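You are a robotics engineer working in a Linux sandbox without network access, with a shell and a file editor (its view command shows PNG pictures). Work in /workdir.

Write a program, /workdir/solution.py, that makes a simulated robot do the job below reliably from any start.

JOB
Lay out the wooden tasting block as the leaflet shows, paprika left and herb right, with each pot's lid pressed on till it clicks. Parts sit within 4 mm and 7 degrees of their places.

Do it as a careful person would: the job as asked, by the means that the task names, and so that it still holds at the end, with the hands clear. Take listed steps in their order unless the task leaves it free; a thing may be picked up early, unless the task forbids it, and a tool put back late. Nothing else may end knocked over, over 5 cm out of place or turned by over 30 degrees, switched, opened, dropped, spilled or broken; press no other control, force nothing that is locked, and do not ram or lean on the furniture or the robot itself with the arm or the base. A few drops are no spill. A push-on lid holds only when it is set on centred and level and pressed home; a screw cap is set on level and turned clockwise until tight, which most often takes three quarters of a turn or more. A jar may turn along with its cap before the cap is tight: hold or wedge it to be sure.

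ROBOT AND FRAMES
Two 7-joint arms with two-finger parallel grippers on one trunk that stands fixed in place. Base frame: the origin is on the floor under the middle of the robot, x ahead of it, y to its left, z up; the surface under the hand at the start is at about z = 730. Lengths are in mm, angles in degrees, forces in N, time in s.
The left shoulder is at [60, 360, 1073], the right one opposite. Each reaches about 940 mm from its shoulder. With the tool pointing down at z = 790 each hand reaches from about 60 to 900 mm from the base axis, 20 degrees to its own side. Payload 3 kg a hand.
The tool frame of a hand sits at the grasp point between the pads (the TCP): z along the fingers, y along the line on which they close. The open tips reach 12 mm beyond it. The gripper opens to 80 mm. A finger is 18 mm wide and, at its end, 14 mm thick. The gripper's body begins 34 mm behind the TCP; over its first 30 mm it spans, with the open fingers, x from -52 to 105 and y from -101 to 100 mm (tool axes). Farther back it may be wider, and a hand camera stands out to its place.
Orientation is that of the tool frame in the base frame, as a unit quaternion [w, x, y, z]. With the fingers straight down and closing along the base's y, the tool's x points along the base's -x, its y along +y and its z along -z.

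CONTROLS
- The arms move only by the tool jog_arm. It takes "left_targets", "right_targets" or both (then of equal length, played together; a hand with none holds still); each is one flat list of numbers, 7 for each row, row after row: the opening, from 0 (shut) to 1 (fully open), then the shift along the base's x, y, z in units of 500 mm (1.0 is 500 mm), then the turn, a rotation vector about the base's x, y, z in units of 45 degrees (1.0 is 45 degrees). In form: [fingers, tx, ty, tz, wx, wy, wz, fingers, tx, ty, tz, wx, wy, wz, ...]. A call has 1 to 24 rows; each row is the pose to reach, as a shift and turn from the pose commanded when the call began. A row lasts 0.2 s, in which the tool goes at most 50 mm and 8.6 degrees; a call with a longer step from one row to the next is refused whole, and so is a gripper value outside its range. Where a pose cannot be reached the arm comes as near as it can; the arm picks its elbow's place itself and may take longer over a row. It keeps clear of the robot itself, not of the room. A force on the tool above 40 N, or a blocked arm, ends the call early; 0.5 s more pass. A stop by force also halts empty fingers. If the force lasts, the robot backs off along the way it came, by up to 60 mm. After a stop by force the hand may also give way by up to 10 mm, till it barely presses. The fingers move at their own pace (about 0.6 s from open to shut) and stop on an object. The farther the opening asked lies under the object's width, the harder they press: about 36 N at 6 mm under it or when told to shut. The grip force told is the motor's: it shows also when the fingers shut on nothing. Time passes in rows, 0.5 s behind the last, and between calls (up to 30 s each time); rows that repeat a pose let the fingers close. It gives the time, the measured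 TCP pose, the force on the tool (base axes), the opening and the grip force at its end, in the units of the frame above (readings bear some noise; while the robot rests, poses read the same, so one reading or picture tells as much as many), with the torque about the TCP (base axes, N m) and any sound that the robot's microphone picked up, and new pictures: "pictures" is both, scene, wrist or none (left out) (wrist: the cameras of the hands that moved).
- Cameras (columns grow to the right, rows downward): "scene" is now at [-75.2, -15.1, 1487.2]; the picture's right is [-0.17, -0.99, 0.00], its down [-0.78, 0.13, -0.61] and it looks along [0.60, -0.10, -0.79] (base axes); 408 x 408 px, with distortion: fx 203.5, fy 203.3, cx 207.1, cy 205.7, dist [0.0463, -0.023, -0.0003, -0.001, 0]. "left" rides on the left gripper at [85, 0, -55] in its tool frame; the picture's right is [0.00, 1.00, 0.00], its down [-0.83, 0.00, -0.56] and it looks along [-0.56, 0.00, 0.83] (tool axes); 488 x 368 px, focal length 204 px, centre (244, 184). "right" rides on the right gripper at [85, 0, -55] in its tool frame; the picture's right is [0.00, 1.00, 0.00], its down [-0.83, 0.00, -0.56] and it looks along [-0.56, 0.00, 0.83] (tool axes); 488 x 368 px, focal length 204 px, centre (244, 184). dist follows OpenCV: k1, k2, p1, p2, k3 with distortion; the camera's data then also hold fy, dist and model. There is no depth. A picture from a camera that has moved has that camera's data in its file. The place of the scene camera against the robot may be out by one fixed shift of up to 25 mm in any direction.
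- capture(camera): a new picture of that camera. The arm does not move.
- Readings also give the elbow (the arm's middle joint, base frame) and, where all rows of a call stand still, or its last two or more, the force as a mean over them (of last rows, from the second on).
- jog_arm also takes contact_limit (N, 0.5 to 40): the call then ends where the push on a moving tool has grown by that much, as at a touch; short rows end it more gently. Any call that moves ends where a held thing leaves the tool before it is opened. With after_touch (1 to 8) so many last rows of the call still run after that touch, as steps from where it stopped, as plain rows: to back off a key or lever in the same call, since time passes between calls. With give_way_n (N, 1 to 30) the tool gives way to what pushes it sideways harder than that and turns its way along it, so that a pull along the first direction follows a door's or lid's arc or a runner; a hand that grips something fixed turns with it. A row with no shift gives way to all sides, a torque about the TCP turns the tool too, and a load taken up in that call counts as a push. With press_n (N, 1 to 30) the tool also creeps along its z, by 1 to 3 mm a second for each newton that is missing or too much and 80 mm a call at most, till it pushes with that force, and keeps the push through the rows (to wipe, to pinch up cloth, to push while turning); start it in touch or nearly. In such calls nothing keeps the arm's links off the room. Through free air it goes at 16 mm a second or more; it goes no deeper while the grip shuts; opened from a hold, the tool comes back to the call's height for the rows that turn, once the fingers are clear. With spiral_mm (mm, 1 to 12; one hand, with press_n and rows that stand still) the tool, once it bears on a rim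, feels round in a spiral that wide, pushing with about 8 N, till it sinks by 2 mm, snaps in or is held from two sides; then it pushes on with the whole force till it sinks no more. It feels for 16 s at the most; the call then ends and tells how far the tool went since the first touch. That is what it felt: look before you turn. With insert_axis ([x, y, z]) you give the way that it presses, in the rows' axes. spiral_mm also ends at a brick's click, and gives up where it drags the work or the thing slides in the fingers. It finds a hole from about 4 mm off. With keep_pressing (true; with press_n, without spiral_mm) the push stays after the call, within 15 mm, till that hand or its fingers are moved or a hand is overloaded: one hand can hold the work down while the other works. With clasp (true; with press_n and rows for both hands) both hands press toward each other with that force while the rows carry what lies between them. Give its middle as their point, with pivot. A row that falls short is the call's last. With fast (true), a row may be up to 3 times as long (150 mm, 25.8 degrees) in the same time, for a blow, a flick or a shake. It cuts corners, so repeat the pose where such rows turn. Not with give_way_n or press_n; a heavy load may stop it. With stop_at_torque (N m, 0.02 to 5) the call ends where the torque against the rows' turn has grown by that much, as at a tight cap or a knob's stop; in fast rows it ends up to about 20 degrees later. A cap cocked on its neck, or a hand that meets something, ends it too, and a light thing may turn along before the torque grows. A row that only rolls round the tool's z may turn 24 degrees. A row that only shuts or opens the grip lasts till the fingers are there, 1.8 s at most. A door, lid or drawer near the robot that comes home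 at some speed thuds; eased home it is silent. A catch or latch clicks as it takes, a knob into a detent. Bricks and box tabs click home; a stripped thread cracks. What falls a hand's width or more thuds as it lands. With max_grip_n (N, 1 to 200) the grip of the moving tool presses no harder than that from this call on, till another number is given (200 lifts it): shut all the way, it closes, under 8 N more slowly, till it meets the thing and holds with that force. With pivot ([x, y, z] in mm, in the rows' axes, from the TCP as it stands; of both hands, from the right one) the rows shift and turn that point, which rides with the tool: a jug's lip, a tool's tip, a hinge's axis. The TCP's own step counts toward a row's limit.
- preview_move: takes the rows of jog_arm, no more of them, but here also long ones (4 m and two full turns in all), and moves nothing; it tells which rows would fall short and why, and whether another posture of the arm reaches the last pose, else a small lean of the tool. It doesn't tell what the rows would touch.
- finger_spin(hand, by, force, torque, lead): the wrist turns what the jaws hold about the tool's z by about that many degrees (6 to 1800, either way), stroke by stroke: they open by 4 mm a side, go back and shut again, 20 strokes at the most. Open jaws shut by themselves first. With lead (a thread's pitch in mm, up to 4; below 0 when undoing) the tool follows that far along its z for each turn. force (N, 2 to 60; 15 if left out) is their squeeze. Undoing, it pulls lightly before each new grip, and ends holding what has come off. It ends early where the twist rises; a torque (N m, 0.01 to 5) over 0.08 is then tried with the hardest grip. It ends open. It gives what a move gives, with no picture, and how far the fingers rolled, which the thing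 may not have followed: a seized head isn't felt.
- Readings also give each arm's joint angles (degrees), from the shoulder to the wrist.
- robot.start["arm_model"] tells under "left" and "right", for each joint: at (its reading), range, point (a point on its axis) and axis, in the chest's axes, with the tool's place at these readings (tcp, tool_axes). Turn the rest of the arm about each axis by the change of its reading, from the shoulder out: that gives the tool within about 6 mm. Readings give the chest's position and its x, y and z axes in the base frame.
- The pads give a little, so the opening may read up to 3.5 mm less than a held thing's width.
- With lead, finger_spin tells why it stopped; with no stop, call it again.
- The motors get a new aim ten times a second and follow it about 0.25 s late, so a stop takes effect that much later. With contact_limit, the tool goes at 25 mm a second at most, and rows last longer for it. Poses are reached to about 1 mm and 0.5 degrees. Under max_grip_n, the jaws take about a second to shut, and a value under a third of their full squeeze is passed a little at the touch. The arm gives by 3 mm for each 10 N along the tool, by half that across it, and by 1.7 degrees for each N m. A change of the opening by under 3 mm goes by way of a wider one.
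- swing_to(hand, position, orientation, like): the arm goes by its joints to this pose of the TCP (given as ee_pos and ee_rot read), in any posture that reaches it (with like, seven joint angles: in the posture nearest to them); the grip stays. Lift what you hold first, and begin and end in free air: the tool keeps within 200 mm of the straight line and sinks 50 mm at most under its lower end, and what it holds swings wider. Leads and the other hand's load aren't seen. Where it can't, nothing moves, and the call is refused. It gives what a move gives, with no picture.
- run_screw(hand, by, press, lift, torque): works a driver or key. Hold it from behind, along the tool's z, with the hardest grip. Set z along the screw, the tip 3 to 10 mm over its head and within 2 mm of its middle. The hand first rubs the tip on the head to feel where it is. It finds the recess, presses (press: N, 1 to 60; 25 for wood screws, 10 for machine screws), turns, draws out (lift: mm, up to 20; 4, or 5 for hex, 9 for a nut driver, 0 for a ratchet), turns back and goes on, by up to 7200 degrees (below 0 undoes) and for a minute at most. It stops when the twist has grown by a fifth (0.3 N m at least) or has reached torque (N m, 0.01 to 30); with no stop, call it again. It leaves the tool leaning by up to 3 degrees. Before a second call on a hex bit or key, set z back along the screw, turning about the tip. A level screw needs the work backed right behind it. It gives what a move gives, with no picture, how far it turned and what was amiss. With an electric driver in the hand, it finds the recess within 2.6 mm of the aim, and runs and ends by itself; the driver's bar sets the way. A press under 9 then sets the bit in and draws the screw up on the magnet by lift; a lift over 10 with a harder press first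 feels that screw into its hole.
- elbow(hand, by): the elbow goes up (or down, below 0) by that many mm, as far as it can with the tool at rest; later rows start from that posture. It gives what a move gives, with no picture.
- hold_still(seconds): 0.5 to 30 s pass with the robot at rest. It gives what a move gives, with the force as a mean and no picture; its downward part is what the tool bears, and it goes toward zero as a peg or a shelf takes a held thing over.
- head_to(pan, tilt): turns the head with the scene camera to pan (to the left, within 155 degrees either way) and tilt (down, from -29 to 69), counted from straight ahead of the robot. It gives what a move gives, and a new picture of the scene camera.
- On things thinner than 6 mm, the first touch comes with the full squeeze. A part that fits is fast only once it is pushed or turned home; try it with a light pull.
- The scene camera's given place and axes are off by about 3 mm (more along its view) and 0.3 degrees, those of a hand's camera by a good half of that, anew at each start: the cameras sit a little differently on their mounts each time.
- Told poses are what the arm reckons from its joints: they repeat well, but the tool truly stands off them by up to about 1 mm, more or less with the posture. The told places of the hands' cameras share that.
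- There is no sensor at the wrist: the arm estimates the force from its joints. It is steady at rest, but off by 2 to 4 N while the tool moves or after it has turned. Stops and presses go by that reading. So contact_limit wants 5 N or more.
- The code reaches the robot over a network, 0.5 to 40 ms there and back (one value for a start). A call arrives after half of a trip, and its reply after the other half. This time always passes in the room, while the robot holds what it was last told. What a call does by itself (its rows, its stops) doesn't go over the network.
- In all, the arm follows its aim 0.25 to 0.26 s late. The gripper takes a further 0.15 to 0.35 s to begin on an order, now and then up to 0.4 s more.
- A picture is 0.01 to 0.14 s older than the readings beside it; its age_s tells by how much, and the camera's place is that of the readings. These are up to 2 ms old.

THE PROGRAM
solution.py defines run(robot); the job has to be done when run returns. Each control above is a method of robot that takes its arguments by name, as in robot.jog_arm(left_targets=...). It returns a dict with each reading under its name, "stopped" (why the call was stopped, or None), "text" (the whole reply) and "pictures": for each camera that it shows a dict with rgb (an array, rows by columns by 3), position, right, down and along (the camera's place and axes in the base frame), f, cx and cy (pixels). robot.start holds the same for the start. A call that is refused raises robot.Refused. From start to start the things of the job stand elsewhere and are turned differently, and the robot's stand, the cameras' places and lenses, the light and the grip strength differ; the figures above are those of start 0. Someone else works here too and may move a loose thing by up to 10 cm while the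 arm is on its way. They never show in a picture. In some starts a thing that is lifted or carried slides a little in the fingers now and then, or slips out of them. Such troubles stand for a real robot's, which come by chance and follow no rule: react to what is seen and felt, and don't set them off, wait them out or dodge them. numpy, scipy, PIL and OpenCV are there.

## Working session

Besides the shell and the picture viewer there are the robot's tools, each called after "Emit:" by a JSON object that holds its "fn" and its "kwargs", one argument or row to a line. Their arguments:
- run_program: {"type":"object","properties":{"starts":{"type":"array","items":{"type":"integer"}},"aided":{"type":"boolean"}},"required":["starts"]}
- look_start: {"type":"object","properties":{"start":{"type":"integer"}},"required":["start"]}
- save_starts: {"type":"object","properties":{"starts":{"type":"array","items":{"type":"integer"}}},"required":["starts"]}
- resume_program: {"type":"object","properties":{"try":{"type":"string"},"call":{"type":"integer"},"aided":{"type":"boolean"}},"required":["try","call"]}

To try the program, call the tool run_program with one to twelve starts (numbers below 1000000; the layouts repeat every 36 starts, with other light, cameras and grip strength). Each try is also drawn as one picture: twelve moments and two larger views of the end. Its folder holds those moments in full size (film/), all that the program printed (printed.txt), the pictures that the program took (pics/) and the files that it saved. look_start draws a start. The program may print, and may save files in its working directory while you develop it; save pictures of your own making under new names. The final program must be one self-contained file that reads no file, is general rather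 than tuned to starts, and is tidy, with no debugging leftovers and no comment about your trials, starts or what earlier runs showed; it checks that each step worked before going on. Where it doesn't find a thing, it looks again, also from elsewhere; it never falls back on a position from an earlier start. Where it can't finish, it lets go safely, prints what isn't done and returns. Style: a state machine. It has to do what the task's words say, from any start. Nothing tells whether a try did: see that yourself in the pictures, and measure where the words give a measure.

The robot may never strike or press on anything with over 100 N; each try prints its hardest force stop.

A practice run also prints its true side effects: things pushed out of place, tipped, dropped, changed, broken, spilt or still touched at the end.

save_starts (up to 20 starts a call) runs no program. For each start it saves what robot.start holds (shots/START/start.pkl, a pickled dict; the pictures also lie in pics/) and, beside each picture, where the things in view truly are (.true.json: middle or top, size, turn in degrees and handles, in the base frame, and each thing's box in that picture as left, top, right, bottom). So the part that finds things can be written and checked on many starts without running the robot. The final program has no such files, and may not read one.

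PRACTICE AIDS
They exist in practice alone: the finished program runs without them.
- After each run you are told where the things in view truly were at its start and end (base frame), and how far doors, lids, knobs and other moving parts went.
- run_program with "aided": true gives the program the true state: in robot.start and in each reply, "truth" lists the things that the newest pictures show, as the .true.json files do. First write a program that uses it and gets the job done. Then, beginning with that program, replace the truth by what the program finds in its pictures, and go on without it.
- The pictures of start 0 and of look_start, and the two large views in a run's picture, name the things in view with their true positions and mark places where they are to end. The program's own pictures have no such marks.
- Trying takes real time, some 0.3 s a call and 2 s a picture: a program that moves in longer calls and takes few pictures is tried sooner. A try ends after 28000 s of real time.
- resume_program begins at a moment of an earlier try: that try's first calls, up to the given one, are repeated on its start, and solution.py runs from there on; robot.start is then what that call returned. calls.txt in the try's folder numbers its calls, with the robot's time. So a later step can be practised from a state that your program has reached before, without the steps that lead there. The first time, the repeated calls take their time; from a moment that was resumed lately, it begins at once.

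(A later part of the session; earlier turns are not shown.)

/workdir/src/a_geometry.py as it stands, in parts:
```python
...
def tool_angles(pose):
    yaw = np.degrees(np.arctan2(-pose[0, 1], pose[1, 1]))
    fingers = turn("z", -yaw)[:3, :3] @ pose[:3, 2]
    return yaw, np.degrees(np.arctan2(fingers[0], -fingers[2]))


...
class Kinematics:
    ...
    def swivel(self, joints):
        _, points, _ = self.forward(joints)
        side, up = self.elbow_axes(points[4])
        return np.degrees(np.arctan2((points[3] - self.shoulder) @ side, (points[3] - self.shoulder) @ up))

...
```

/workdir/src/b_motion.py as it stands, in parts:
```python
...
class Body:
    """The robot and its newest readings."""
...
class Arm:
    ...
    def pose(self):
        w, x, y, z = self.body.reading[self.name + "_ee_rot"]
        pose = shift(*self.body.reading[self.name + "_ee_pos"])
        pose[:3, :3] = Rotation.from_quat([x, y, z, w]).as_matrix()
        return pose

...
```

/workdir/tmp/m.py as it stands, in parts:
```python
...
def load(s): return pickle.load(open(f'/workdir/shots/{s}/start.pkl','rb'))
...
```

Emit:
{"fn": "run_program", "kwargs": {
  "starts": [37,40,41,43,44,45],
  "aided": true
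}}

```text
start 37: the program crashed; ended at 7 s after 3 calls; force stops 0; side effects: nut pouch was pushed out of place; picture: runs/009_start37/film.png
truly, at the start (base frame, mm): tasting block middle [628.0, -119.0, 752.0], turned -37.0 degrees; paprika cracker middle [675.0, -293.0, 777.0], turned -90.0 degrees; paprika cracker middle [675.0, 179.0, 777.0], turned -90.0 degrees; paprika cracker middle [675.0, -349.0, 777.0], turned -90.0 degrees; paprika dip pot middle [878.0, 118.0, 759.0], turned -97.0 degrees; tasting spoon middle [657.0, 73.0, 785.0], turned -90.0 degrees; paprika sign middle [693.0, -394.0, 776.0], turned -90.0 degrees; herb cracker middle [675.0, 207.0, 777.0], turned -90.0 degrees; herb cracker middle [675.0, -321.0, 777.0], turned -90.0 degrees; herb cracker middle [675.0, 151.0, 777.0], turned -90.0 degrees; herb dip pot middle [877.0, -288.0, 759.0], turned -136.0 degrees; tasting spoon middle [657.0, -427.0, 785.0], turned -90.0 degrees; herb sign middle [693.0, 106.0, 776.0], turned -90.0 degrees; orange pot lid middle [796.0, -426.0, 746.0], turned 14.0 degrees; green pot lid middle [820.0, 243.0, 746.0], turned 132.0 degrees; slotted holder middle [675.0, 140.0, 750.0], turned -90.0 degrees
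truly, at the end (base frame, mm): tasting block middle [628.0, -119.0, 752.0], turned -37.0 degrees; paprika cracker middle [675.0, -293.0, 777.0], turned -90.0 degrees; paprika cracker middle [675.0, 179.0, 777.0], turned -90.0 degrees; paprika cracker middle [675.0, -349.0, 777.0], turned -90.0 degrees; paprika dip pot middle [878.0, 118.0, 759.0], turned -97.0 degrees; tasting spoon middle [657.0, 73.0, 785.0], turned -90.0 degrees; paprika sign middle [693.0, -394.0, 776.0], turned -90.0 degrees; herb cracker middle [675.0, 207.0, 777.0], turned -90.0 degrees; herb cracker middle [675.0, -321.0, 777.0], turned -90.0 degrees; herb cracker middle [675.0, 151.0, 777.0], turned -90.0 degrees; herb dip pot middle [877.0, -288.0, 759.0], turned -136.0 degrees; tasting spoon middle [657.0, -427.0, 785.0], turned -90.0 degrees; herb sign middle [693.0, 106.0, 776.0], turned -90.0 degrees; orange pot lid middle [796.0, -426.0, 746.0], turned 14.0 degrees; green pot lid middle [820.0, 243.0, 746.0], turned 132.0 degrees; slotted holder middle [675.0, 140.0, 750.0], turned -90.0 degrees
  STOPPED stopped in row 11 (right hand): the arm was blocked (forearm on something outside); the commanded pose is now the measured one 7.0
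Traceback (most recent call last):
  File "solution.py", line 545, in run
    try: job(Proxy(robot))
         ~~~^^^^^^^^^^^^^^
  File "solution.py", line 551, in job
    a.travel(a.parking)
    ~~~~~~~~^^^^^^^^^^^
  File "solution.py", line 408, in travel
    raise Setback(f"the {self.name} hand was stopped: {reply['stopped']}")
<run_path>.Setback: the right hand was stopped: stopped in row 11 (right hand): the arm was blocked (forearm on something outside); the commanded pose is now the measured one

start 40: the program ran to its end; ended at 444 s after 326 calls; force stops 0; side effects: none; picture: runs/009_start40/film.png
truly, at the start (base frame, mm): tasting block middle [655.0, -210.0, 752.0], turned -90.0 degrees; paprika cracker middle [625.0, -393.0, 777.0], turned -90.0 degrees; paprika cracker middle [625.0, 79.0, 777.0], turned -90.0 degrees; paprika cracker middle [625.0, -449.0, 777.0], turned -90.0 degrees; paprika dip pot middle [765.0, -34.0, 759.0], turned -134.0 degrees; tasting spoon middle [607.0, -27.0, 785.0], turned -90.0 degrees; paprika sign middle [643.0, -494.0, 776.0], turned -90.0 degrees; herb cracker middle [625.0, 107.0, 777.0], turned -90.0 degrees; herb cracker middle [625.0, -421.0, 777.0], turned -90.0 degrees; herb cracker middle [625.0, 51.0, 777.0], turned -90.0 degrees; herb dip pot middle [788.0, -294.0, 759.0], turned -127.0 degrees; tasting spoon middle [607.0, -527.0, 785.0], turned -90.0 degrees; herb sign middle [643.0, 6.0, 776.0], turned -90.0 degrees; orange pot lid middle [762.0, -474.0, 746.0], turned 152.0 degrees; green pot lid middle [794.0, 71.0, 746.0], turned 104.0 degrees; slotted holder middle [625.0, 40.0, 750.0], turned -90.0 degrees
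truly, at the end (base frame, mm): tasting block middle [655.0, -210.0, 752.0], turned -90.0 degrees; paprika cracker middle [691.0, -189.0, 779.0], turned -90.0 degrees; paprika cracker middle [690.0, -135.0, 779.0], turned -90.0 degrees; paprika cracker middle [690.0, -163.0, 779.0], turned -90.0 degrees; paprika dip pot middle [617.0, -165.0, 765.0], turned 31.0 degrees; tasting spoon middle [616.0, -105.0, 787.0], turned -90.0 degrees; paprika sign middle [690.0, -102.0, 778.0], turned -90.0 degrees; herb cracker middle [690.0, -232.0, 779.0], turned -90.0 degrees; herb cracker middle [690.0, -258.0, 779.0], turned -90.0 degrees; herb cracker middle [691.0, -283.0, 779.0], turned -90.0 degrees; herb dip pot middle [616.0, -255.0, 765.0], turned -127.0 degrees; tasting spoon middle [617.0, -314.0, 787.0], turned -90.0 degrees; herb sign middle [691.0, -318.0, 778.0], turned -90.0 degrees; orange pot lid middle [617.0, -165.0, 783.0], turned 167.0 degrees; green pot lid middle [616.0, -255.0, 783.0], turned 89.0 degrees; slotted holder middle [625.0, -460.0, 750.0], turned -90.0 degrees
{'tasting block': 1, 'paprika cracker': 3, 'paprika dip pot': 1, 'tasting spoon': 2, 'paprika sign': 1, 'herb cracker': 3, 'herb dip pot': 1, 'herb sign': 1, 'orange pot lid': 1, 'green pot lid': 1, 'slotted holder': 2, 'white prep board': 1}
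cra p r 0 t42; cra p r 0 t69; cra p r 0 t94; cra h r 0 t118; cra h r 0 t143; cra h r 0 t166; sig p r 0 t191; sig h r 0 t217; pot p r 0 t241; pot h r 0 t274; lid p r 0 t305;   HEARD snap 331.6
lid h l 16 t337;   tuck swing_to was refused: it found no way there; nothing moved [ 42.1  57.9  11.1  59.  -18.8  49.5  27.3] [ 63.  60. -26.  59.  21.  50.  11.]
  HEARD snap 374.8
spo p l 0 t382; spo h r 0 t408;

start 41: the program crashed; ended at 9 s after 3 calls; force stops 0; side effects: nut pouch was pushed out of place; pressed on shelf with the arm or base; picture: runs/009_start41/film.png
truly, at the start (base frame, mm): tasting block middle [646.0, -106.0, 752.0], turned -6.0 degrees; paprika cracker middle [645.0, -311.0, 777.0], turned -93.0 degrees; paprika cracker middle [669.0, 160.0, 777.0], turned -93.0 degrees; paprika cracker middle [642.0, -367.0, 777.0], turned -93.0 degrees; paprika dip pot middle [823.0, 35.0, 759.0], turned 125.0 degrees; tasting spoon middle [645.0, 56.0, 785.0], turned -93.0 degrees; paprika sign middle [658.0, -413.0, 776.0], turned -93.0 degrees; herb cracker middle [670.0, 188.0, 777.0], turned -93.0 degrees; herb cracker middle [644.0, -339.0, 777.0], turned -93.0 degrees; herb cracker middle [667.0, 133.0, 777.0], turned -93.0 degrees; herb dip pot middle [821.0, -302.0, 759.0], turned 107.0 degrees; tasting spoon middle [620.0, -444.0, 785.0], turned -93.0 degrees; herb sign middle [683.0, 87.0, 776.0], turned -93.0 degrees; orange pot lid middle [830.0, -438.0, 746.0], turned 132.0 degrees; green pot lid middle [854.0, 122.0, 746.0], turned -23.0 degrees; slotted holder middle [667.0, 122.0, 750.0], turned -93.0 degrees
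truly, at the end (base frame, mm): tasting block middle [646.0, -106.0, 752.0], turned -6.0 degrees; paprika cracker middle [645.0, -311.0, 777.0], turned -93.0 degrees; paprika cracker middle [669.0, 160.0, 777.0], turned -93.0 degrees; paprika cracker middle [642.0, -367.0, 777.0], turned -93.0 degrees; paprika dip pot middle [823.0, 35.0, 759.0], turned 125.0 degrees; tasting spoon middle [645.0, 56.0, 785.0], turned -93.0 degrees; paprika sign middle [658.0, -413.0, 776.0], turned -93.0 degrees; herb cracker middle [670.0, 188.0, 777.0], turned -93.0 degrees; herb cracker middle [644.0, -339.0, 777.0], turned -93.0 degrees; herb cracker middle [667.0, 133.0, 777.0], turned -93.0 degrees; herb dip pot middle [821.0, -302.0, 759.0], turned 107.0 degrees; tasting spoon middle [620.0, -444.0, 785.0], turned -93.0 degrees; herb sign middle [683.0, 87.0, 776.0], turned -93.0 degrees; orange pot lid middle [830.0, -438.0, 746.0], turned 132.0 degrees; green pot lid middle [854.0, 122.0, 746.0], turned -23.0 degrees; slotted holder middle [667.0, 122.0, 750.0], turned -93.0 degrees
  STOPPED stopped in row 11 (right hand): the arm was blocked (forearm on something outside); the commanded pose is now the measured one 9.2
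Traceback (most recent call last):
  File "solution.py", line 545, in run
    try: job(Proxy(robot))
         ~~~^^^^^^^^^^^^^^
  File "solution.py", line 551, in job
    a.travel(a.parking)
    ~~~~~~~~^^^^^^^^^^^
  File "solution.py", line 408, in travel
    raise Setback(f"the {self.name} hand was stopped: {reply['stopped']}")
<run_path>.Setback: the right hand was stopped: stopped in row 11 (right hand): the arm was blocked (forearm on something outside); the commanded pose is now the measured one

start 43: the program crashed; ended at 8 s after 3 calls; force stops 0; side effects: spice jar tipped; spice jar was pushed out of place; pressed on shelf with the arm or base; picture: runs/009_start43/film.png
truly, at the start (base frame, mm): tasting block middle [541.0, -113.0, 752.0], turned 72.0 degrees; paprika cracker middle [558.0, -298.0, 777.0], turned -92.0 degrees; paprika cracker middle [571.0, 174.0, 777.0], turned -92.0 degrees; paprika cracker middle [556.0, -354.0, 777.0], turned -92.0 degrees; paprika dip pot middle [714.0, 20.0, 759.0], turned -20.0 degrees; tasting spoon middle [550.0, 68.0, 785.0], turned -92.0 degrees; paprika sign middle [573.0, -400.0, 776.0], turned -92.0 degrees; herb cracker middle [572.0, 202.0, 777.0], turned -92.0 degrees; herb cracker middle [557.0, -326.0, 777.0], turned -92.0 degrees; herb cracker middle [570.0, 146.0, 777.0], turned -92.0 degrees; herb dip pot middle [689.0, -294.0, 759.0], turned -171.0 degrees; tasting spoon middle [536.0, -432.0, 785.0], turned -92.0 degrees; herb sign middle [587.0, 100.0, 776.0], turned -92.0 degrees; orange pot lid middle [700.0, -376.0, 746.0], turned 142.0 degrees; green pot lid middle [736.0, 214.0, 746.0], turned -39.0 degrees; slotted holder middle [556.0, -365.0, 750.0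], turned -92.0 degrees
truly, at the end (base frame, mm): tasting block middle [541.0, -113.0, 752.0], turned 72.0 degrees; paprika cracker middle [558.0, -298.0, 777.0], turned -92.0 degrees; paprika cracker middle [571.0, 174.0, 777.0], turned -92.0 degrees; paprika cracker middle [556.0, -354.0, 777.0], turned -92.0 degrees; paprika dip pot middle [714.0, 20.0, 759.0], turned -20.0 degrees; tasting spoon middle [550.0, 68.0, 785.0], turned -92.0 degrees; paprika sign middle [573.0, -400.0, 776.0], turned -92.0 degrees; herb cracker middle [572.0, 202.0, 777.0], turned -92.0 degrees; herb cracker middle [557.0, -326.0, 777.0], turned -92.0 degrees; herb cracker middle [570.0, 146.0, 777.0], turned -92.0 degrees; herb dip pot middle [689.0, -294.0, 759.0], turned -171.0 degrees; tasting spoon middle [536.0, -432.0, 785.0], turned -92.0 degrees; herb sign middle [587.0, 100.0, 776.0], turned -92.0 degrees; orange pot lid middle [700.0, -376.0, 746.0], turned 142.0 degrees; green pot lid middle [736.0, 214.0, 746.0], turned -39.0 degrees; slotted holder middle [556.0, -365.0, 750.0], turned -92.0 degrees
  STOPPED stopped in row 11 (right hand): the arm was blocked (forearm on something outside); the commanded pose is now the measured one 7.6
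Traceback (most recent call last):
  File "solution.py", line 545, in run
    try: job(Proxy(robot))
         ~~~^^^^^^^^^^^^^^
  File "solution.py", line 551, in job
    a.travel(a.parking)
    ~~~~~~~~^^^^^^^^^^^
  File "solution.py", line 408, in travel
    raise Setback(f"the {self.name} hand was stopped: {reply['stopped']}")
<run_path>.Setback: the right hand was stopped: stopped in row 11 (right hand): the arm was blocked (forearm on something outside); the commanded pose is now the measured one

start 44: the program crashed; ended at 28 s after 14 calls; force stops 0; side effects: none; picture: runs/009_start44/film.png
truly, at the start (base frame, mm): tasting block middle [571.0, -159.0, 752.0], turned -61.0 degrees; paprika cracker middle [625.0, -343.0, 777.0], turned -90.0 degrees; paprika cracker middle [625.0, 129.0, 777.0], turned -90.0 degrees; paprika cracker middle [625.0, -399.0, 777.0], turned -90.0 degrees; paprika dip pot middle [792.0, 19.0, 759.0], turned -70.0 degrees; tasting spoon middle [607.0, 23.0, 785.0], turned -90.0 degrees; paprika sign middle [643.0, -444.0, 776.0], turned -90.0 degrees; herb cracker middle [625.0, 157.0, 777.0], turned -90.0 degrees; herb cracker middle [625.0, -371.0, 777.0], turned -90.0 degrees; herb cracker middle [625.0, 101.0, 777.0], turned -90.0 degrees; herb dip pot middle [799.0, -289.0, 759.0], turned -61.0 degrees; tasting spoon middle [607.0, -477.0, 785.0], turned -90.0 degrees; herb sign middle [643.0, 56.0, 776.0], turned -90.0 degrees; orange pot lid middle [807.0, -405.0, 746.0], turned -167.0 degrees; green pot lid middle [777.0, 163.0, 746.0], turned 51.0 degrees; slotted holder middle [625.0, -410.0, 750.0], turned -90.0 degrees
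truly, at the end (base frame, mm): tasting block middle [571.0, -159.0, 752.0], turned -61.0 degrees; paprika cracker middle [625.0, -343.0, 777.0], turned -90.0 degrees; paprika cracker middle [625.0, 129.0, 777.0], turned -90.0 degrees; paprika cracker middle [625.0, -399.0, 777.0], turned -90.0 degrees; paprika dip pot middle [792.0, 19.0, 759.0], turned -70.0 degrees; tasting spoon middle [607.0, 23.0, 785.0], turned -90.0 degrees; paprika sign middle [643.0, -444.0, 776.0], turned -90.0 degrees; herb cracker middle [625.0, 157.0, 777.0], turned -90.0 degrees; herb cracker middle [625.0, -371.0, 777.0], turned -90.0 degrees; herb cracker middle [625.0, 101.0, 777.0], turned -90.0 degrees; herb dip pot middle [799.0, -289.0, 759.0], turned -61.0 degrees; tasting spoon middle [607.0, -477.0, 785.0], turned -90.0 degrees; herb sign middle [643.0, 56.0, 776.0], turned -90.0 degrees; orange pot lid middle [807.0, -405.0, 746.0], turned -167.0 degrees; green pot lid middle [777.0, 163.0, 746.0], turned 51.0 degrees; slotted holder middle [625.0, -410.0, 750.0], turned -90.0 degrees
  STOPPED stopped in row 11 (right hand): the arm was blocked (forearm on something outside); the commanded pose is now the measured one 27.8
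Traceback (most recent call last):
  File "solution.py", line 545, in run
    try: job(Proxy(robot))
         ~~~^^^^^^^^^^^^^^
  File "solution.py", line 555, in job
    R.travel(R.parking)
    ~~~~~~~~^^^^^^^^^^^
  File "solution.py", line 408, in travel
    raise Setback(f"the {self.name} hand was stopped: {reply['stopped']}")
<run_path>.Setback: the right hand was stopped: stopped in row 11 (right hand): the arm was blocked (forearm on something outside); the commanded pose is now the measured one

start 45: the program crashed; ended at 10 s after 3 calls; force stops 0; side effects: pressed on shelf with the arm or base; picture: runs/009_start45/film.png
truly, at the start (base frame, mm): tasting block middle [675.0, -112.0, 752.0], turned -57.0 degrees; paprika cracker middle [614.0, -292.0, 777.0], turned -91.0 degrees; paprika cracker middle [622.0, 180.0, 777.0], turned -91.0 degrees; paprika cracker middle [613.0, -348.0, 777.0], turned -91.0 degrees; paprika dip pot middle [718.0, 80.0, 759.0], turned 28.0 degrees; tasting spoon middle [602.0, 74.0, 785.0], turned -91.0 degrees; paprika sign middle [631.0, -393.0, 776.0], turned -91.0 degrees; herb cracker middle [622.0, 208.0, 777.0], turned -91.0 degrees; herb cracker middle [614.0, -320.0, 777.0], turned -91.0 degrees; herb cracker middle [621.0, 152.0, 777.0], turned -91.0 degrees; herb dip pot middle [825.0, -384.0, 759.0], turned -177.0 degrees; tasting spoon middle [594.0, -425.0, 785.0], turned -91.0 degrees; herb sign middle [638.0, 107.0, 776.0], turned -91.0 degrees; orange pot lid middle [781.0, -474.0, 745.0], turned -58.0 degrees; green pot lid middle [842.0, 188.0, 746.0], turned -24.0 degrees; slotted holder middle [621.0, 141.0, 750.0], turned -91.0 degrees
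truly, at the end (base frame, mm): tasting block middle [675.0, -112.0, 752.0], turned -57.0 degrees; paprika cracker middle [614.0, -292.0, 777.0], turned -91.0 degrees; paprika cracker middle [622.0, 180.0, 777.0], turned -91.0 degrees; paprika cracker middle [613.0, -348.0, 777.0], turned -91.0 degrees; paprika dip pot middle [718.0, 80.0, 759.0], turned 28.0 degrees; tasting spoon middle [602.0, 74.0, 785.0], turned -91.0 degrees; paprika sign middle [631.0, -393.0, 776.0], turned -91.0 degrees; herb cracker middle [622.0, 208.0, 777.0], turned -91.0 degrees; herb cracker middle [614.0, -320.0, 777.0], turned -91.0 degrees; herb cracker middle [621.0, 152.0, 777.0], turned -91.0 degrees; herb dip pot middle [825.0, -384.0, 759.0], turned -177.0 degrees; tasting spoon middle [594.0, -425.0, 785.0], turned -91.0 degrees; herb sign middle [638.0, 107.0, 776.0], turned -91.0 degrees; orange pot lid middle [781.0, -474.0, 745.0], turned -58.0 degrees; green pot lid middle [842.0, 188.0, 746.0], turned -24.0 degrees; slotted holder middle [621.0, 141.0, 750.0], turned -91.0 degrees
  STOPPED stopped in row 11 (right hand): the arm was blocked (forearm on something outside); the commanded pose is now the measured one 9.5
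Traceback (most recent call last):
  File "solution.py", line 545, in run
    try: job(Proxy(robot))
         ~~~^^^^^^^^^^^^^^
  File "solution.py", line 551, in job
    a.travel(a.parking)
    ~~~~~~~~^^^^^^^^^^^
  File "solution.py", line 408, in travel
    raise Setback(f"the {self.name} hand was stopped: {reply['stopped']}")
<run_path>.Setback: the right hand was stopped: stopped in row 11 (right hand): the arm was blocked (forearm on something outside); the commanded pose is now the measured one
```

```bash
cd /workdir; cat > tmp/ca.py <<'EOF'
import sys,pickle; sys.path[:0]=['/workdir/src']
from b_motion import *
np.set_printoptions(precision=0,suppress=True,linewidth=200)
run=sys.argv[1]; a,b=int(sys.argv[2]),int(sys.argv[3])
C=pickle.load(open(run+'/calls.pkl','rb'))
class R: pass
r=R(); r.start=pickle.load(open('/workdir/shots/0/start.pkl','rb')); body=Body(r)
for i,(n,k,rep) in list(enumerate(C))[a:b]:
    if n=='capture': continue
    h=k.get('hand') or ('left' if 'left_targets' in k else 'right')
    body.reading={**body.reading,**rep}; arm=body.arms[h]
    print(i+1,n[:5],h[0],len(k.get(h+'_targets',[]))//7,arm.pose[:3,3],np.array(tool_angles(arm.pose)),'q',arm.joints,'elb',np.array(rep[h+'_elbow']),'sw %.0f'%arm.kinematics.swivel(arm.joints),'STOP' if rep['stopped'] else '')
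EOF
for s in 37 41 43 45; do python3 tmp/ca.py runs/009_start$s 0 3; done; python3 tmp/ca.py runs/009_start44 0 20;  python3 tmp/ca.py runs/009_start40 0 120
```

```text
1 swing r 0 [ 655. -201. 1064.] [-0.  0.] q [ 14.  12.   1. 104.  -0.  64.  15.] elb [ 202. -323. 1365.] sw -0 
2 swing r 0 [ 654. -201. 1064.] [ 0. -0.] q [ 68.  22. -60. 103.  20.  67.   2.] elb [ 185. -244. 1352.] sw 20 
3 jog_a r 11 [ 465. -355.  963.] [0. 0.] q [ 57. -27. -58. 151. -31.  48.  24.] elb [  63. -485. 1375.] sw -24 STOP
1 swing r 0 [ 655. -200. 1064.] [-0. -0.] q [ 15.  12.   0. 104.  -0.  64.  15.] elb [ 202. -322. 1365.] sw -0 
2 swing r 0 [ 654. -200. 1064.] [ 0. -0.] q [ 68.  22. -60. 103.  20.  67.   2.] elb [ 185. -243. 1351.] sw 20 
3 jog_a r 11 [ 477. -347.  969.] [-0.  0.] q [ 59. -25. -59. 149. -30.  48.  24.] elb [  72. -478. 1377.] sw -22 STOP
1 swing r 0 [ 655. -201. 1064.] [-0. -0.] q [ 14.  12.   1. 104.  -0.  64.  15.] elb [ 202. -323. 1365.] sw -0 
2 swing r 0 [ 654. -202. 1064.] [-0. -0.] q [ 68.  22. -60. 104.  21.  67.   1.] elb [ 184. -242. 1351.] sw 20 
3 jog_a r 11 [ 467. -353.  964.] [0. 0.] q [ 58. -27. -59. 151. -32.  48.  24.] elb [  66. -485. 1374.] sw -24 STOP
1 swing r 0 [ 655. -201. 1064.] [-0.  0.] q [ 13.  12.   2. 104.  -0.  64.  15.] elb [ 202. -324. 1365.] sw -0 
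2 swing r 0 [ 654. -202. 1064.] [ 0. -0.] q [ 68.  22. -60. 103.  21.  67.   1.] elb [ 184. -243. 1351.] sw 20 
3 jog_a r 11 [ 478. -344.  970.] [0. 0.] q [ 60. -25. -59. 149. -30.  49.  24.] elb [  74. -479. 1377.] sw -23 STOP
1 swing r 0 [ 655. -201. 1064.] [-0. -0.] q [ 14.  12.   1. 104.  -0.  64.  15.] elb [ 202. -323. 1365.] sw -0 
2 swing r 0 [ 654. -201. 1064.] [ 0. -0.] q [ 68.  22. -60. 103.  20.  67.   2.] elb [ 185. -243. 1351.] sw 20 
3 jog_a r 11 [ 461. -360.  960.] [-0.  0.] q [ 57. -28. -59. 152. -33.  48.  24.] elb [  59. -491. 1372.] sw -25 
4 swing r 0 [ 461. -360.  960.] [-0.  0.] q [ 123.   28. -121.  152.   33.   48.  -24.] elb [  59. -230. 1372.] sw 25 
5 swing l 0 [ 656.  199. 1064.] [0. 0.] q [ 16.  12.  -1. 104.   0.  64.  15.] elb [ 202.  321. 1365.] sw 0 
6 swing l 0 [ 656.  199. 1064.] [0. 0.] q [ 68.  22. -60. 103.  20.  67.   2.] elb [ 185.  243. 1351.] sw 20 
7 jog_a l 13 [459. 480. 960.] [ 0. -0.] q [ 48. -28. -66. 149. -35.  49.   9.] elb [  35.  499. 1368.] sw -26 
8 swing l 0 [460. 480. 960.] [-0. -0.] q [ 101.   26. -116.  149.   31.   48.  -40.] elb [ 112.  243. 1374.] sw 24 
10 jog_a r 6 [ 600. -330. 1000.] [ -0. -15.] q [ 61.  24. -64. 111.  21.  75. -13.] elb [ 203. -254. 1347.] sw 22 
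12 jog_a r 8 [ 599. -130. 1000.] [ -0. -15.] q [ 69.  30. -56. 101.  28.  79.   4.] elb [ 195. -201. 1325.] sw 25 
14 jog_a r 11 [ 465. -351.  960.] [ 1. -0.] q [ 59. -26. -59. 151. -32.  48.  24.] elb [  68. -485. 1375.] sw -24 STOP
1 swing r 0 [ 655. -200. 1064.] [ 0. -0.] q [ 14.  12.   1. 104.  -0.  64.  15.] elb [ 202. -323. 1365.] sw -0 
2 swing r 0 [ 656. -200. 1064.] [-0. -0.] q [ 67.  22. -59. 103.  20.  67.   2.] elb [ 186. -243. 1351.] sw 20 
3 jog_a r 11 [ 459. -360.  960.] [-0. -0.] q [ 56. -28. -59. 152. -32.  48.  24.] elb [  58. -490. 1372.] sw -25 
4 swing r 0 [ 459. -360.  959.] [-0. -0.] q [ 124.   28. -121.  152.   33.   48.  -24.] elb [  58. -229. 1372.] sw 25 
5 swing l 0 [ 654.  200. 1063.] [0. 0.] q [ 17.  12.  -2. 104.   0.  64.  15.] elb [ 200.  321. 1365.] sw 0 
6 swing l 0 [ 655.  200. 1063.] [-0. -0.] q [ 68.  22. -59. 103.  20.  67.   2.] elb [ 185.  243. 1351.] sw 20 
7 jog_a l 13 [459. 480. 960.] [-0.  0.] q [ 48. -28. -66. 149. -35.  49.   9.] elb [  35.  499. 1368.] sw -26 
8 swing l 0 [459. 480. 960.] [0. 0.] q [ 102.   26. -117.  149.   32.   48.  -41.] elb [ 111.  242. 1373.] sw 24 
10 jog_a r 7 [ 600. -330. 1000.] [ -0. -15.] q [ 62.  24. -65. 111.  22.  75. -13.] elb [ 203. -252. 1346.] sw 23 
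12 jog_a r 8 [ 600. -130. 1000.] [  0. -15.] q [ 69.  30. -56. 101.  28.  79.   4.] elb [ 195. -200. 1324.] sw 25 
14 jog_a r 11 [ 460. -360.  960.] [-0.  0.] q [ 58. -29. -60. 152. -34.  48.  25.] elb [  59. -498. 1369.] sw -26 
15 swing r 0 [ 460. -360.  959.] [-0.  0.] q [ 124.   28. -121.  152.   32.   48.  -24.] elb [  58. -230. 1372.] sw 25 
16 jog_a l 15 [600. 100. 999.] [ -0. -15.] q [ 76.  39. -66.  97.  38.  84.   1.] elb [ 188.  159. 1296.] sw 37 
17 swing l 0 [601. 100. 999.] [ -0. -15.] q [ 63.  28. -46.  98.  25.  79.   9.] elb [ 204.  209. 1324.] sw 21 
19 jog_a l 15 [460. 480. 960.] [0. 0.] q [ 44. -25. -62. 149. -31.  47.   6.] elb [  39.  481. 1376.] sw -23 
20 swing l 0 [460. 479. 960.] [ 0. -0.] q [ 101.   26. -116.  149.   32.   48.  -40.] elb [ 112.  243. 1374.] sw 24 
21 jog_a r 7 [ 625. -394.  900.] [0. 0.] q [ 123.  -29. -125.  122.  -34.   45.   19.] elb [ 223. -486. 1327.] sw -23 
22 swing r 0 [ 625. -394.  900.] [0. 0.] q [ 47.  27. -52. 123.  30.  44. -24.] elb [ 236. -266. 1332.] sw 21 
23 jog_a r 4 [ 625. -393.  848.] [ 0. -0.] q [ 42.  33. -45. 122.  36.  40. -28.] elb [ 263. -257. 1308.] sw 22 
25 jog_a r 4 [ 624. -393.  821.] [ 0. -0.] q [ 39.  36. -42. 121.  39.  38. -30.] elb [ 276. -255. 1294.] sw 23 
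26 jog_a r 5 [ 626. -393.  802.] [0. 0.] q [ 37.  37. -39. 121.  42.  35. -31.] elb [ 285. -255. 1285.] sw 23 
27 jog_a r 2 [ 625. -394.  802.] [-0. -0.] q [ 37.  38. -39. 120.  41.  36. -31.] elb [ 285. -254. 1284.] sw 23 
28 jog_a r 1 [ 625. -394.  802.] [-0. -0.] q [ 37.  38. -39. 120.  41.  36. -31.] elb [ 285. -254. 1284.] sw 23 
30 jog_a r 5 [ 625. -393.  828.] [-0. -0.] q [ 39.  34. -42. 122.  38.  38. -29.] elb [ 272. -257. 1299.] sw 22 
31 jog_a r 5 [ 625. -394.  899.] [-0. -0.] q [ 46.  26. -50. 122.  29.  44. -23.] elb [ 236. -269. 1333.] sw 20 
32 jog_a r 9 [ 690. -188.  901.] [-0. -0.] q [ 53.  38. -43. 102.  32.  53.  -4.] elb [ 252. -200. 1283.] sw 25 
34 jog_a r 6 [ 691. -189.  829.] [-0.  0.] q [ 49.  45. -38. 101.  36.  46.  -6.] elb [ 275. -190. 1251.] sw 26 
35 jog_a r 2 [ 690. -189.  829.] [-0. -0.] q [ 49.  45. -38. 101.  36.  47.  -6.] elb [ 275. -190. 1251.] sw 26 
37 jog_a r 12 [ 691. -189.  805.] [-0. -0.] q [ 48.  48. -37. 100.  39.  46.  -8.] elb [ 282. -185. 1236.] sw 27 
38 jog_a r 1 [ 691. -189.  805.] [-0. -0.] q [ 48.  48. -37. 100.  39.  46.  -8.] elb [ 282. -185. 1236.] sw 27 
39 jog_a r 6 [ 691. -189.  842.] [-0. -0.] q [ 50.  44. -39. 101.  36.  48.  -6.] elb [ 271. -191. 1256.] sw 26 
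41 jog_a r 4 [ 691. -188.  901.] [-0. -0.] q [ 53.  38. -43. 101.  32.  53.  -4.] elb [ 253. -200. 1283.] sw 25 
42 jog_a r 10 [ 625. -449.  900.] [-0. -0.] q [ 40.  28. -51. 121.  31.  45. -30.] elb [ 249. -284. 1328.] sw 21 
43 jog_a r 3 [ 624. -449.  851.] [0. 0.] q [ 36.  33. -45. 121.  36.  40. -33.] elb [ 272. -278. 1307.] sw 22 
45 jog_a r 4 [ 625. -449.  825.] [-0. -0.] q [ 33.  36. -42. 120.  39.  39. -34.] elb [ 287. -277. 1293.] sw 23 
46 jog_a r 5 [ 626. -448.  807.] [0. 0.] q [ 33.  38. -40. 120.  42.  37. -37.] elb [ 295. -273. 1282.] sw 24 
47 jog_a r 2 [ 625. -449.  807.] [-0.  0.] q [ 33.  38. -41. 119.  42.  37. -36.] elb [ 295. -272. 1282.] sw 24 
48 jog_a r 1 [ 625. -449.  807.] [-0.  0.] q [ 33.  38. -41. 119.  42.  37. -36.] elb [ 295. -272. 1282.] sw 24 
50 jog_a r 5 [ 624. -449.  831.] [-0.  0.] q [ 35.  35. -43. 120.  39.  39. -34.] elb [ 283. -274. 1296.] sw 23 
51 jog_a r 5 [ 624. -450.  900.] [-0.  0.] q [ 40.  27. -50. 121.  30.  45. -29.] elb [ 247. -285. 1330.] sw 21 
52 jog_a r 11 [ 691. -162.  900.] [0. 0.] q [ 54.  39. -42. 100.  32.  54.  -2.] elb [ 251. -193. 1279.] sw 25 
54 jog_a r 6 [ 689. -163.  833.] [-0. -0.] q [ 52.  46. -39. 100.  37.  48.  -4.] elb [ 269. -180. 1248.] sw 27 
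55 jog_a r 2 [ 690. -162.  834.] [-0. -0.] q [ 52.  46. -39.  99.  36.  49.  -3.] elb [ 269. -179. 1246.] sw 27 
57 jog_a r 12 [ 690. -162.  809.] [-0.  0.] q [ 50.  48. -37.  99.  38.  46.  -4.] elb [ 277. -176. 1234.] sw 27 
58 jog_a r 1 [ 690. -162.  809.] [-0.  0.] q [ 50.  48. -37.  99.  38.  46.  -4.] elb [ 276. -176. 1234.] sw 27 
59 jog_a r 6 [ 690. -163.  847.] [-0.  0.] q [ 52.  44. -39. 100.  35.  49.  -3.] elb [ 265. -183. 1255.] sw 26 
61 jog_a r 4 [ 690. -162.  900.] [-0.  0.] q [ 54.  39. -42. 100.  31.  53.  -1.] elb [ 250. -195. 1281.] sw 25 
62 jog_a r 10 [625.  79. 899.] [-0.  0.] q [ 66.  47. -38.  84.  31.  60.  22.] elb [ 217. -127. 1239.] sw 27 
63 jog_a r 3 [626.  78. 852.] [ 0. -0.] q [ 64.  51. -35.  84.  33.  56.  20.] elb [ 227. -120. 1219.] sw 26 
65 jog_a r 4 [624.  79. 824.] [-0. -0.] q [ 64.  53. -34.  84.  34.  53.  20.] elb [ 231. -116. 1207.] sw 26 
66 jog_a r 4 [625.  80. 807.] [-0.  0.] q [ 64.  56. -34.  83.  36.  52.  20.] elb [ 232. -110. 1195.] sw 28 
67 jog_a r 2 [625.  79. 807.] [-0. -0.] q [ 64.  56. -34.  83.  36.  52.  19.] elb [ 233. -111. 1195.] sw 28 
68 jog_a r 1 [625.  79. 807.] [-0. -0.] q [ 64.  56. -34.  83.  36.  52.  19.] elb [ 233. -111. 1195.] sw 28 
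70 jog_a r 5 [625.  79. 832.] [-0. -0.] q [ 64.  53. -35.  84.  34.  54.  20.] elb [ 229. -116. 1209.] sw 27 
71 jog_a r 5 [625.  78. 900.] [-0. -0.] q [ 66.  47. -37.  84.  31.  60.  22.] elb [ 219. -129. 1241.] sw 26 
72 jog_a r 9 [ 691. -136.  900.] [ 0. -0.] q [ 55.  41. -42.  97.  32.  55.   1.] elb [ 250. -185. 1273.] sw 26 
74 jog_a r 6 [ 689. -136.  833.] [ 0. -0.] q [ 51.  46. -37.  98.  36.  49.  -2.] elb [ 269. -177. 1245.] sw 26 
75 jog_a r 2 [ 690. -136.  834.] [-0. -0.] q [ 52.  46. -37.  97.  35.  49.  -1.] elb [ 269. -176. 1244.] sw 26 
77 jog_a r 13 [ 690. -136.  809.] [ 0. -0.] q [ 51.  49. -36.  97.  38.  47.  -3.] elb [ 276. -172. 1230.] sw 27 STOP
78 jog_a r 1 [ 690. -136.  809.] [ 0. -0.] q [ 51.  49. -36.  97.  38.  47.  -3.] elb [ 276. -172. 1230.] sw 27 
79 jog_a r 6 [ 690. -136.  848.] [ 0. -0.] q [ 52.  45. -38.  98.  35.  50.  -1.] elb [ 265. -178. 1251.] sw 26 
81 jog_a r 4 [ 690. -136.  900.] [ 0. -0.] q [ 54.  40. -40.  98.  31.  54.   1.] elb [ 251. -189. 1275.] sw 25 
82 jog_a r 10 [624. 108. 900.] [ 0. -0.] q [ 65.  50. -36.  78.  31.  62.  24.] elb [ 224. -122. 1224.] sw 27 
83 jog_a r 4 [626. 107. 848.] [0. 0.] q [ 65.  55. -35.  78.  34.  58.  23.] elb [ 229. -112. 1201.] sw 28 
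85 jog_a r 4 [625. 107. 820.] [-0.  0.] q [ 64.  57. -34.  77.  34.  56.  23.] elb [ 234. -108. 1187.] sw 28 
86 jog_a r 4 [624. 107. 802.] [0. 0.] q [ 63.  58. -33.  77.  35.  54.  23.] elb [ 237. -107. 1179.] sw 28 
87 jog_a r 2 [625. 107. 802.] [0. 0.] q [ 63.  59. -33.  77.  35.  54.  23.] elb [ 237. -107. 1178.] sw 28 
88 jog_a r 1 [625. 107. 802.] [-0.  0.] q [ 63.  59. -33.  77.  34.  55.  23.] elb [ 238. -106. 1177.] sw 28 
90 jog_a r 5 [625. 107. 828.] [-0.  0.] q [ 64.  56. -34.  78.  33.  56.  23.] elb [ 234. -110. 1191.] sw 28 
91 jog_a r 5 [625. 107. 899.] [-0.  0.] q [ 66.  50. -37.  78.  31.  62.  24.] elb [ 223. -120. 1224.] sw 28 
92 jog_a r 13 [ 690. -232.  900.] [0. 0.] q [ 50.  36. -43. 105.  32.  51.  -8.] elb [ 255. -216. 1292.] sw 24 
94 jog_a r 6 [ 690. -232.  829.] [ 0. -0.] q [ 47.  44. -39. 104.  37.  46. -11.] elb [ 279. -201. 1256.] sw 26 
95 jog_a r 2 [ 690. -232.  829.] [ 0. -0.] q [ 47.  44. -39. 104.  37.  46. -11.] elb [ 279. -201. 1256.] sw 26 
97 jog_a r 12 [ 690. -232.  804.] [-0.  0.] q [ 45.  46. -37. 104.  39.  43. -12.] elb [ 287. -200. 1244.] sw 26 STOP
98 jog_a r 1 [ 690. -232.  804.] [-0.  0.] q [ 45.  46. -37. 104.  39.  43. -12.] elb [ 287. -200. 1244.] sw 26 
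99 jog_a r 6 [ 690. -232.  844.] [0. 0.] q [ 47.  42. -39. 105.  36.  46. -10.] elb [ 274. -206. 1266.] sw 25 
101 jog_a r 4 [ 690. -232.  901.] [0. 0.] q [ 49.  36. -42. 105.  31.  51.  -8.] elb [ 255. -218. 1293.] sw 23 
102 jog_a r 8 [ 624. -421.  900.] [-0.  0.] q [ 42.  26. -50. 122.  29.  44. -26.] elb [ 241. -280. 1333.] sw 20 
103 jog_a r 3 [ 625. -421.  851.] [-0. -0.] q [ 39.  32. -45. 121.  36.  40. -30.] elb [ 267. -268. 1308.] sw 22 
105 jog_a r 4 [ 626. -421.  825.] [-0.  0.] q [ 36.  35. -42. 121.  39.  38. -32.] elb [ 280. -266. 1295.] sw 23 
106 jog_a r 5 [ 625. -421.  806.] [ 0. -0.] q [ 34.  38. -39. 120.  40.  37. -33.] elb [ 290. -266. 1285.] sw 23 
107 jog_a r 2 [ 625. -421.  807.] [0. 0.] q [ 35.  37. -40. 120.  40.  36. -33.] elb [ 289. -266. 1286.] sw 23 
108 jog_a r 1 [ 625. -421.  807.] [0. 0.] q [ 35.  37. -40. 120.  40.  36. -33.] elb [ 289. -266. 1286.] sw 23 
110 jog_a r 5 [ 625. -420.  832.] [0. 0.] q [ 37.  34. -42. 121.  37.  38. -31.] elb [ 276. -268. 1300.] sw 22 
111 jog_a r 5 [ 625. -421.  900.] [0. 0.] q [ 43.  27. -50. 122.  30.  44. -26.] elb [ 241. -277. 1332.] sw 20 
112 jog_a r 7 [ 690. -258.  900.] [0. 0.] q [ 48.  36. -43. 106.  31.  51. -10.] elb [ 258. -224. 1294.] sw 24 
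114 jog_a r 6 [ 690. -259.  834.] [-0.  0.] q [ 45.  43. -39. 105.  37.  46. -14.] elb [ 281. -211. 1262.] sw 25 
115 jog_a r 2 [ 690. -258.  834.] [0. 0.] q [ 45.  43. -39. 105.  37.  45. -13.] elb [ 281. -211. 1262.] sw 25 
117 jog_a r 12 [ 690. -258.  809.] [0. 0.] q [ 44.  45. -37. 105.  38.  43. -14.] elb [ 290. -209. 1250.] sw 25 STOP
118 jog_a r 1 [ 690. -258.  809.] [0. 0.] q [ 44.  45. -37. 105.  38.  43. -14.] elb [ 290. -209. 1250.] sw 25 
119 jog_a r 6 [ 689. -258.  849.] [0. 0.] q [ 46.  41. -40. 106.  35.  46. -12.] elb [ 275. -215. 1272.] sw 25 
```

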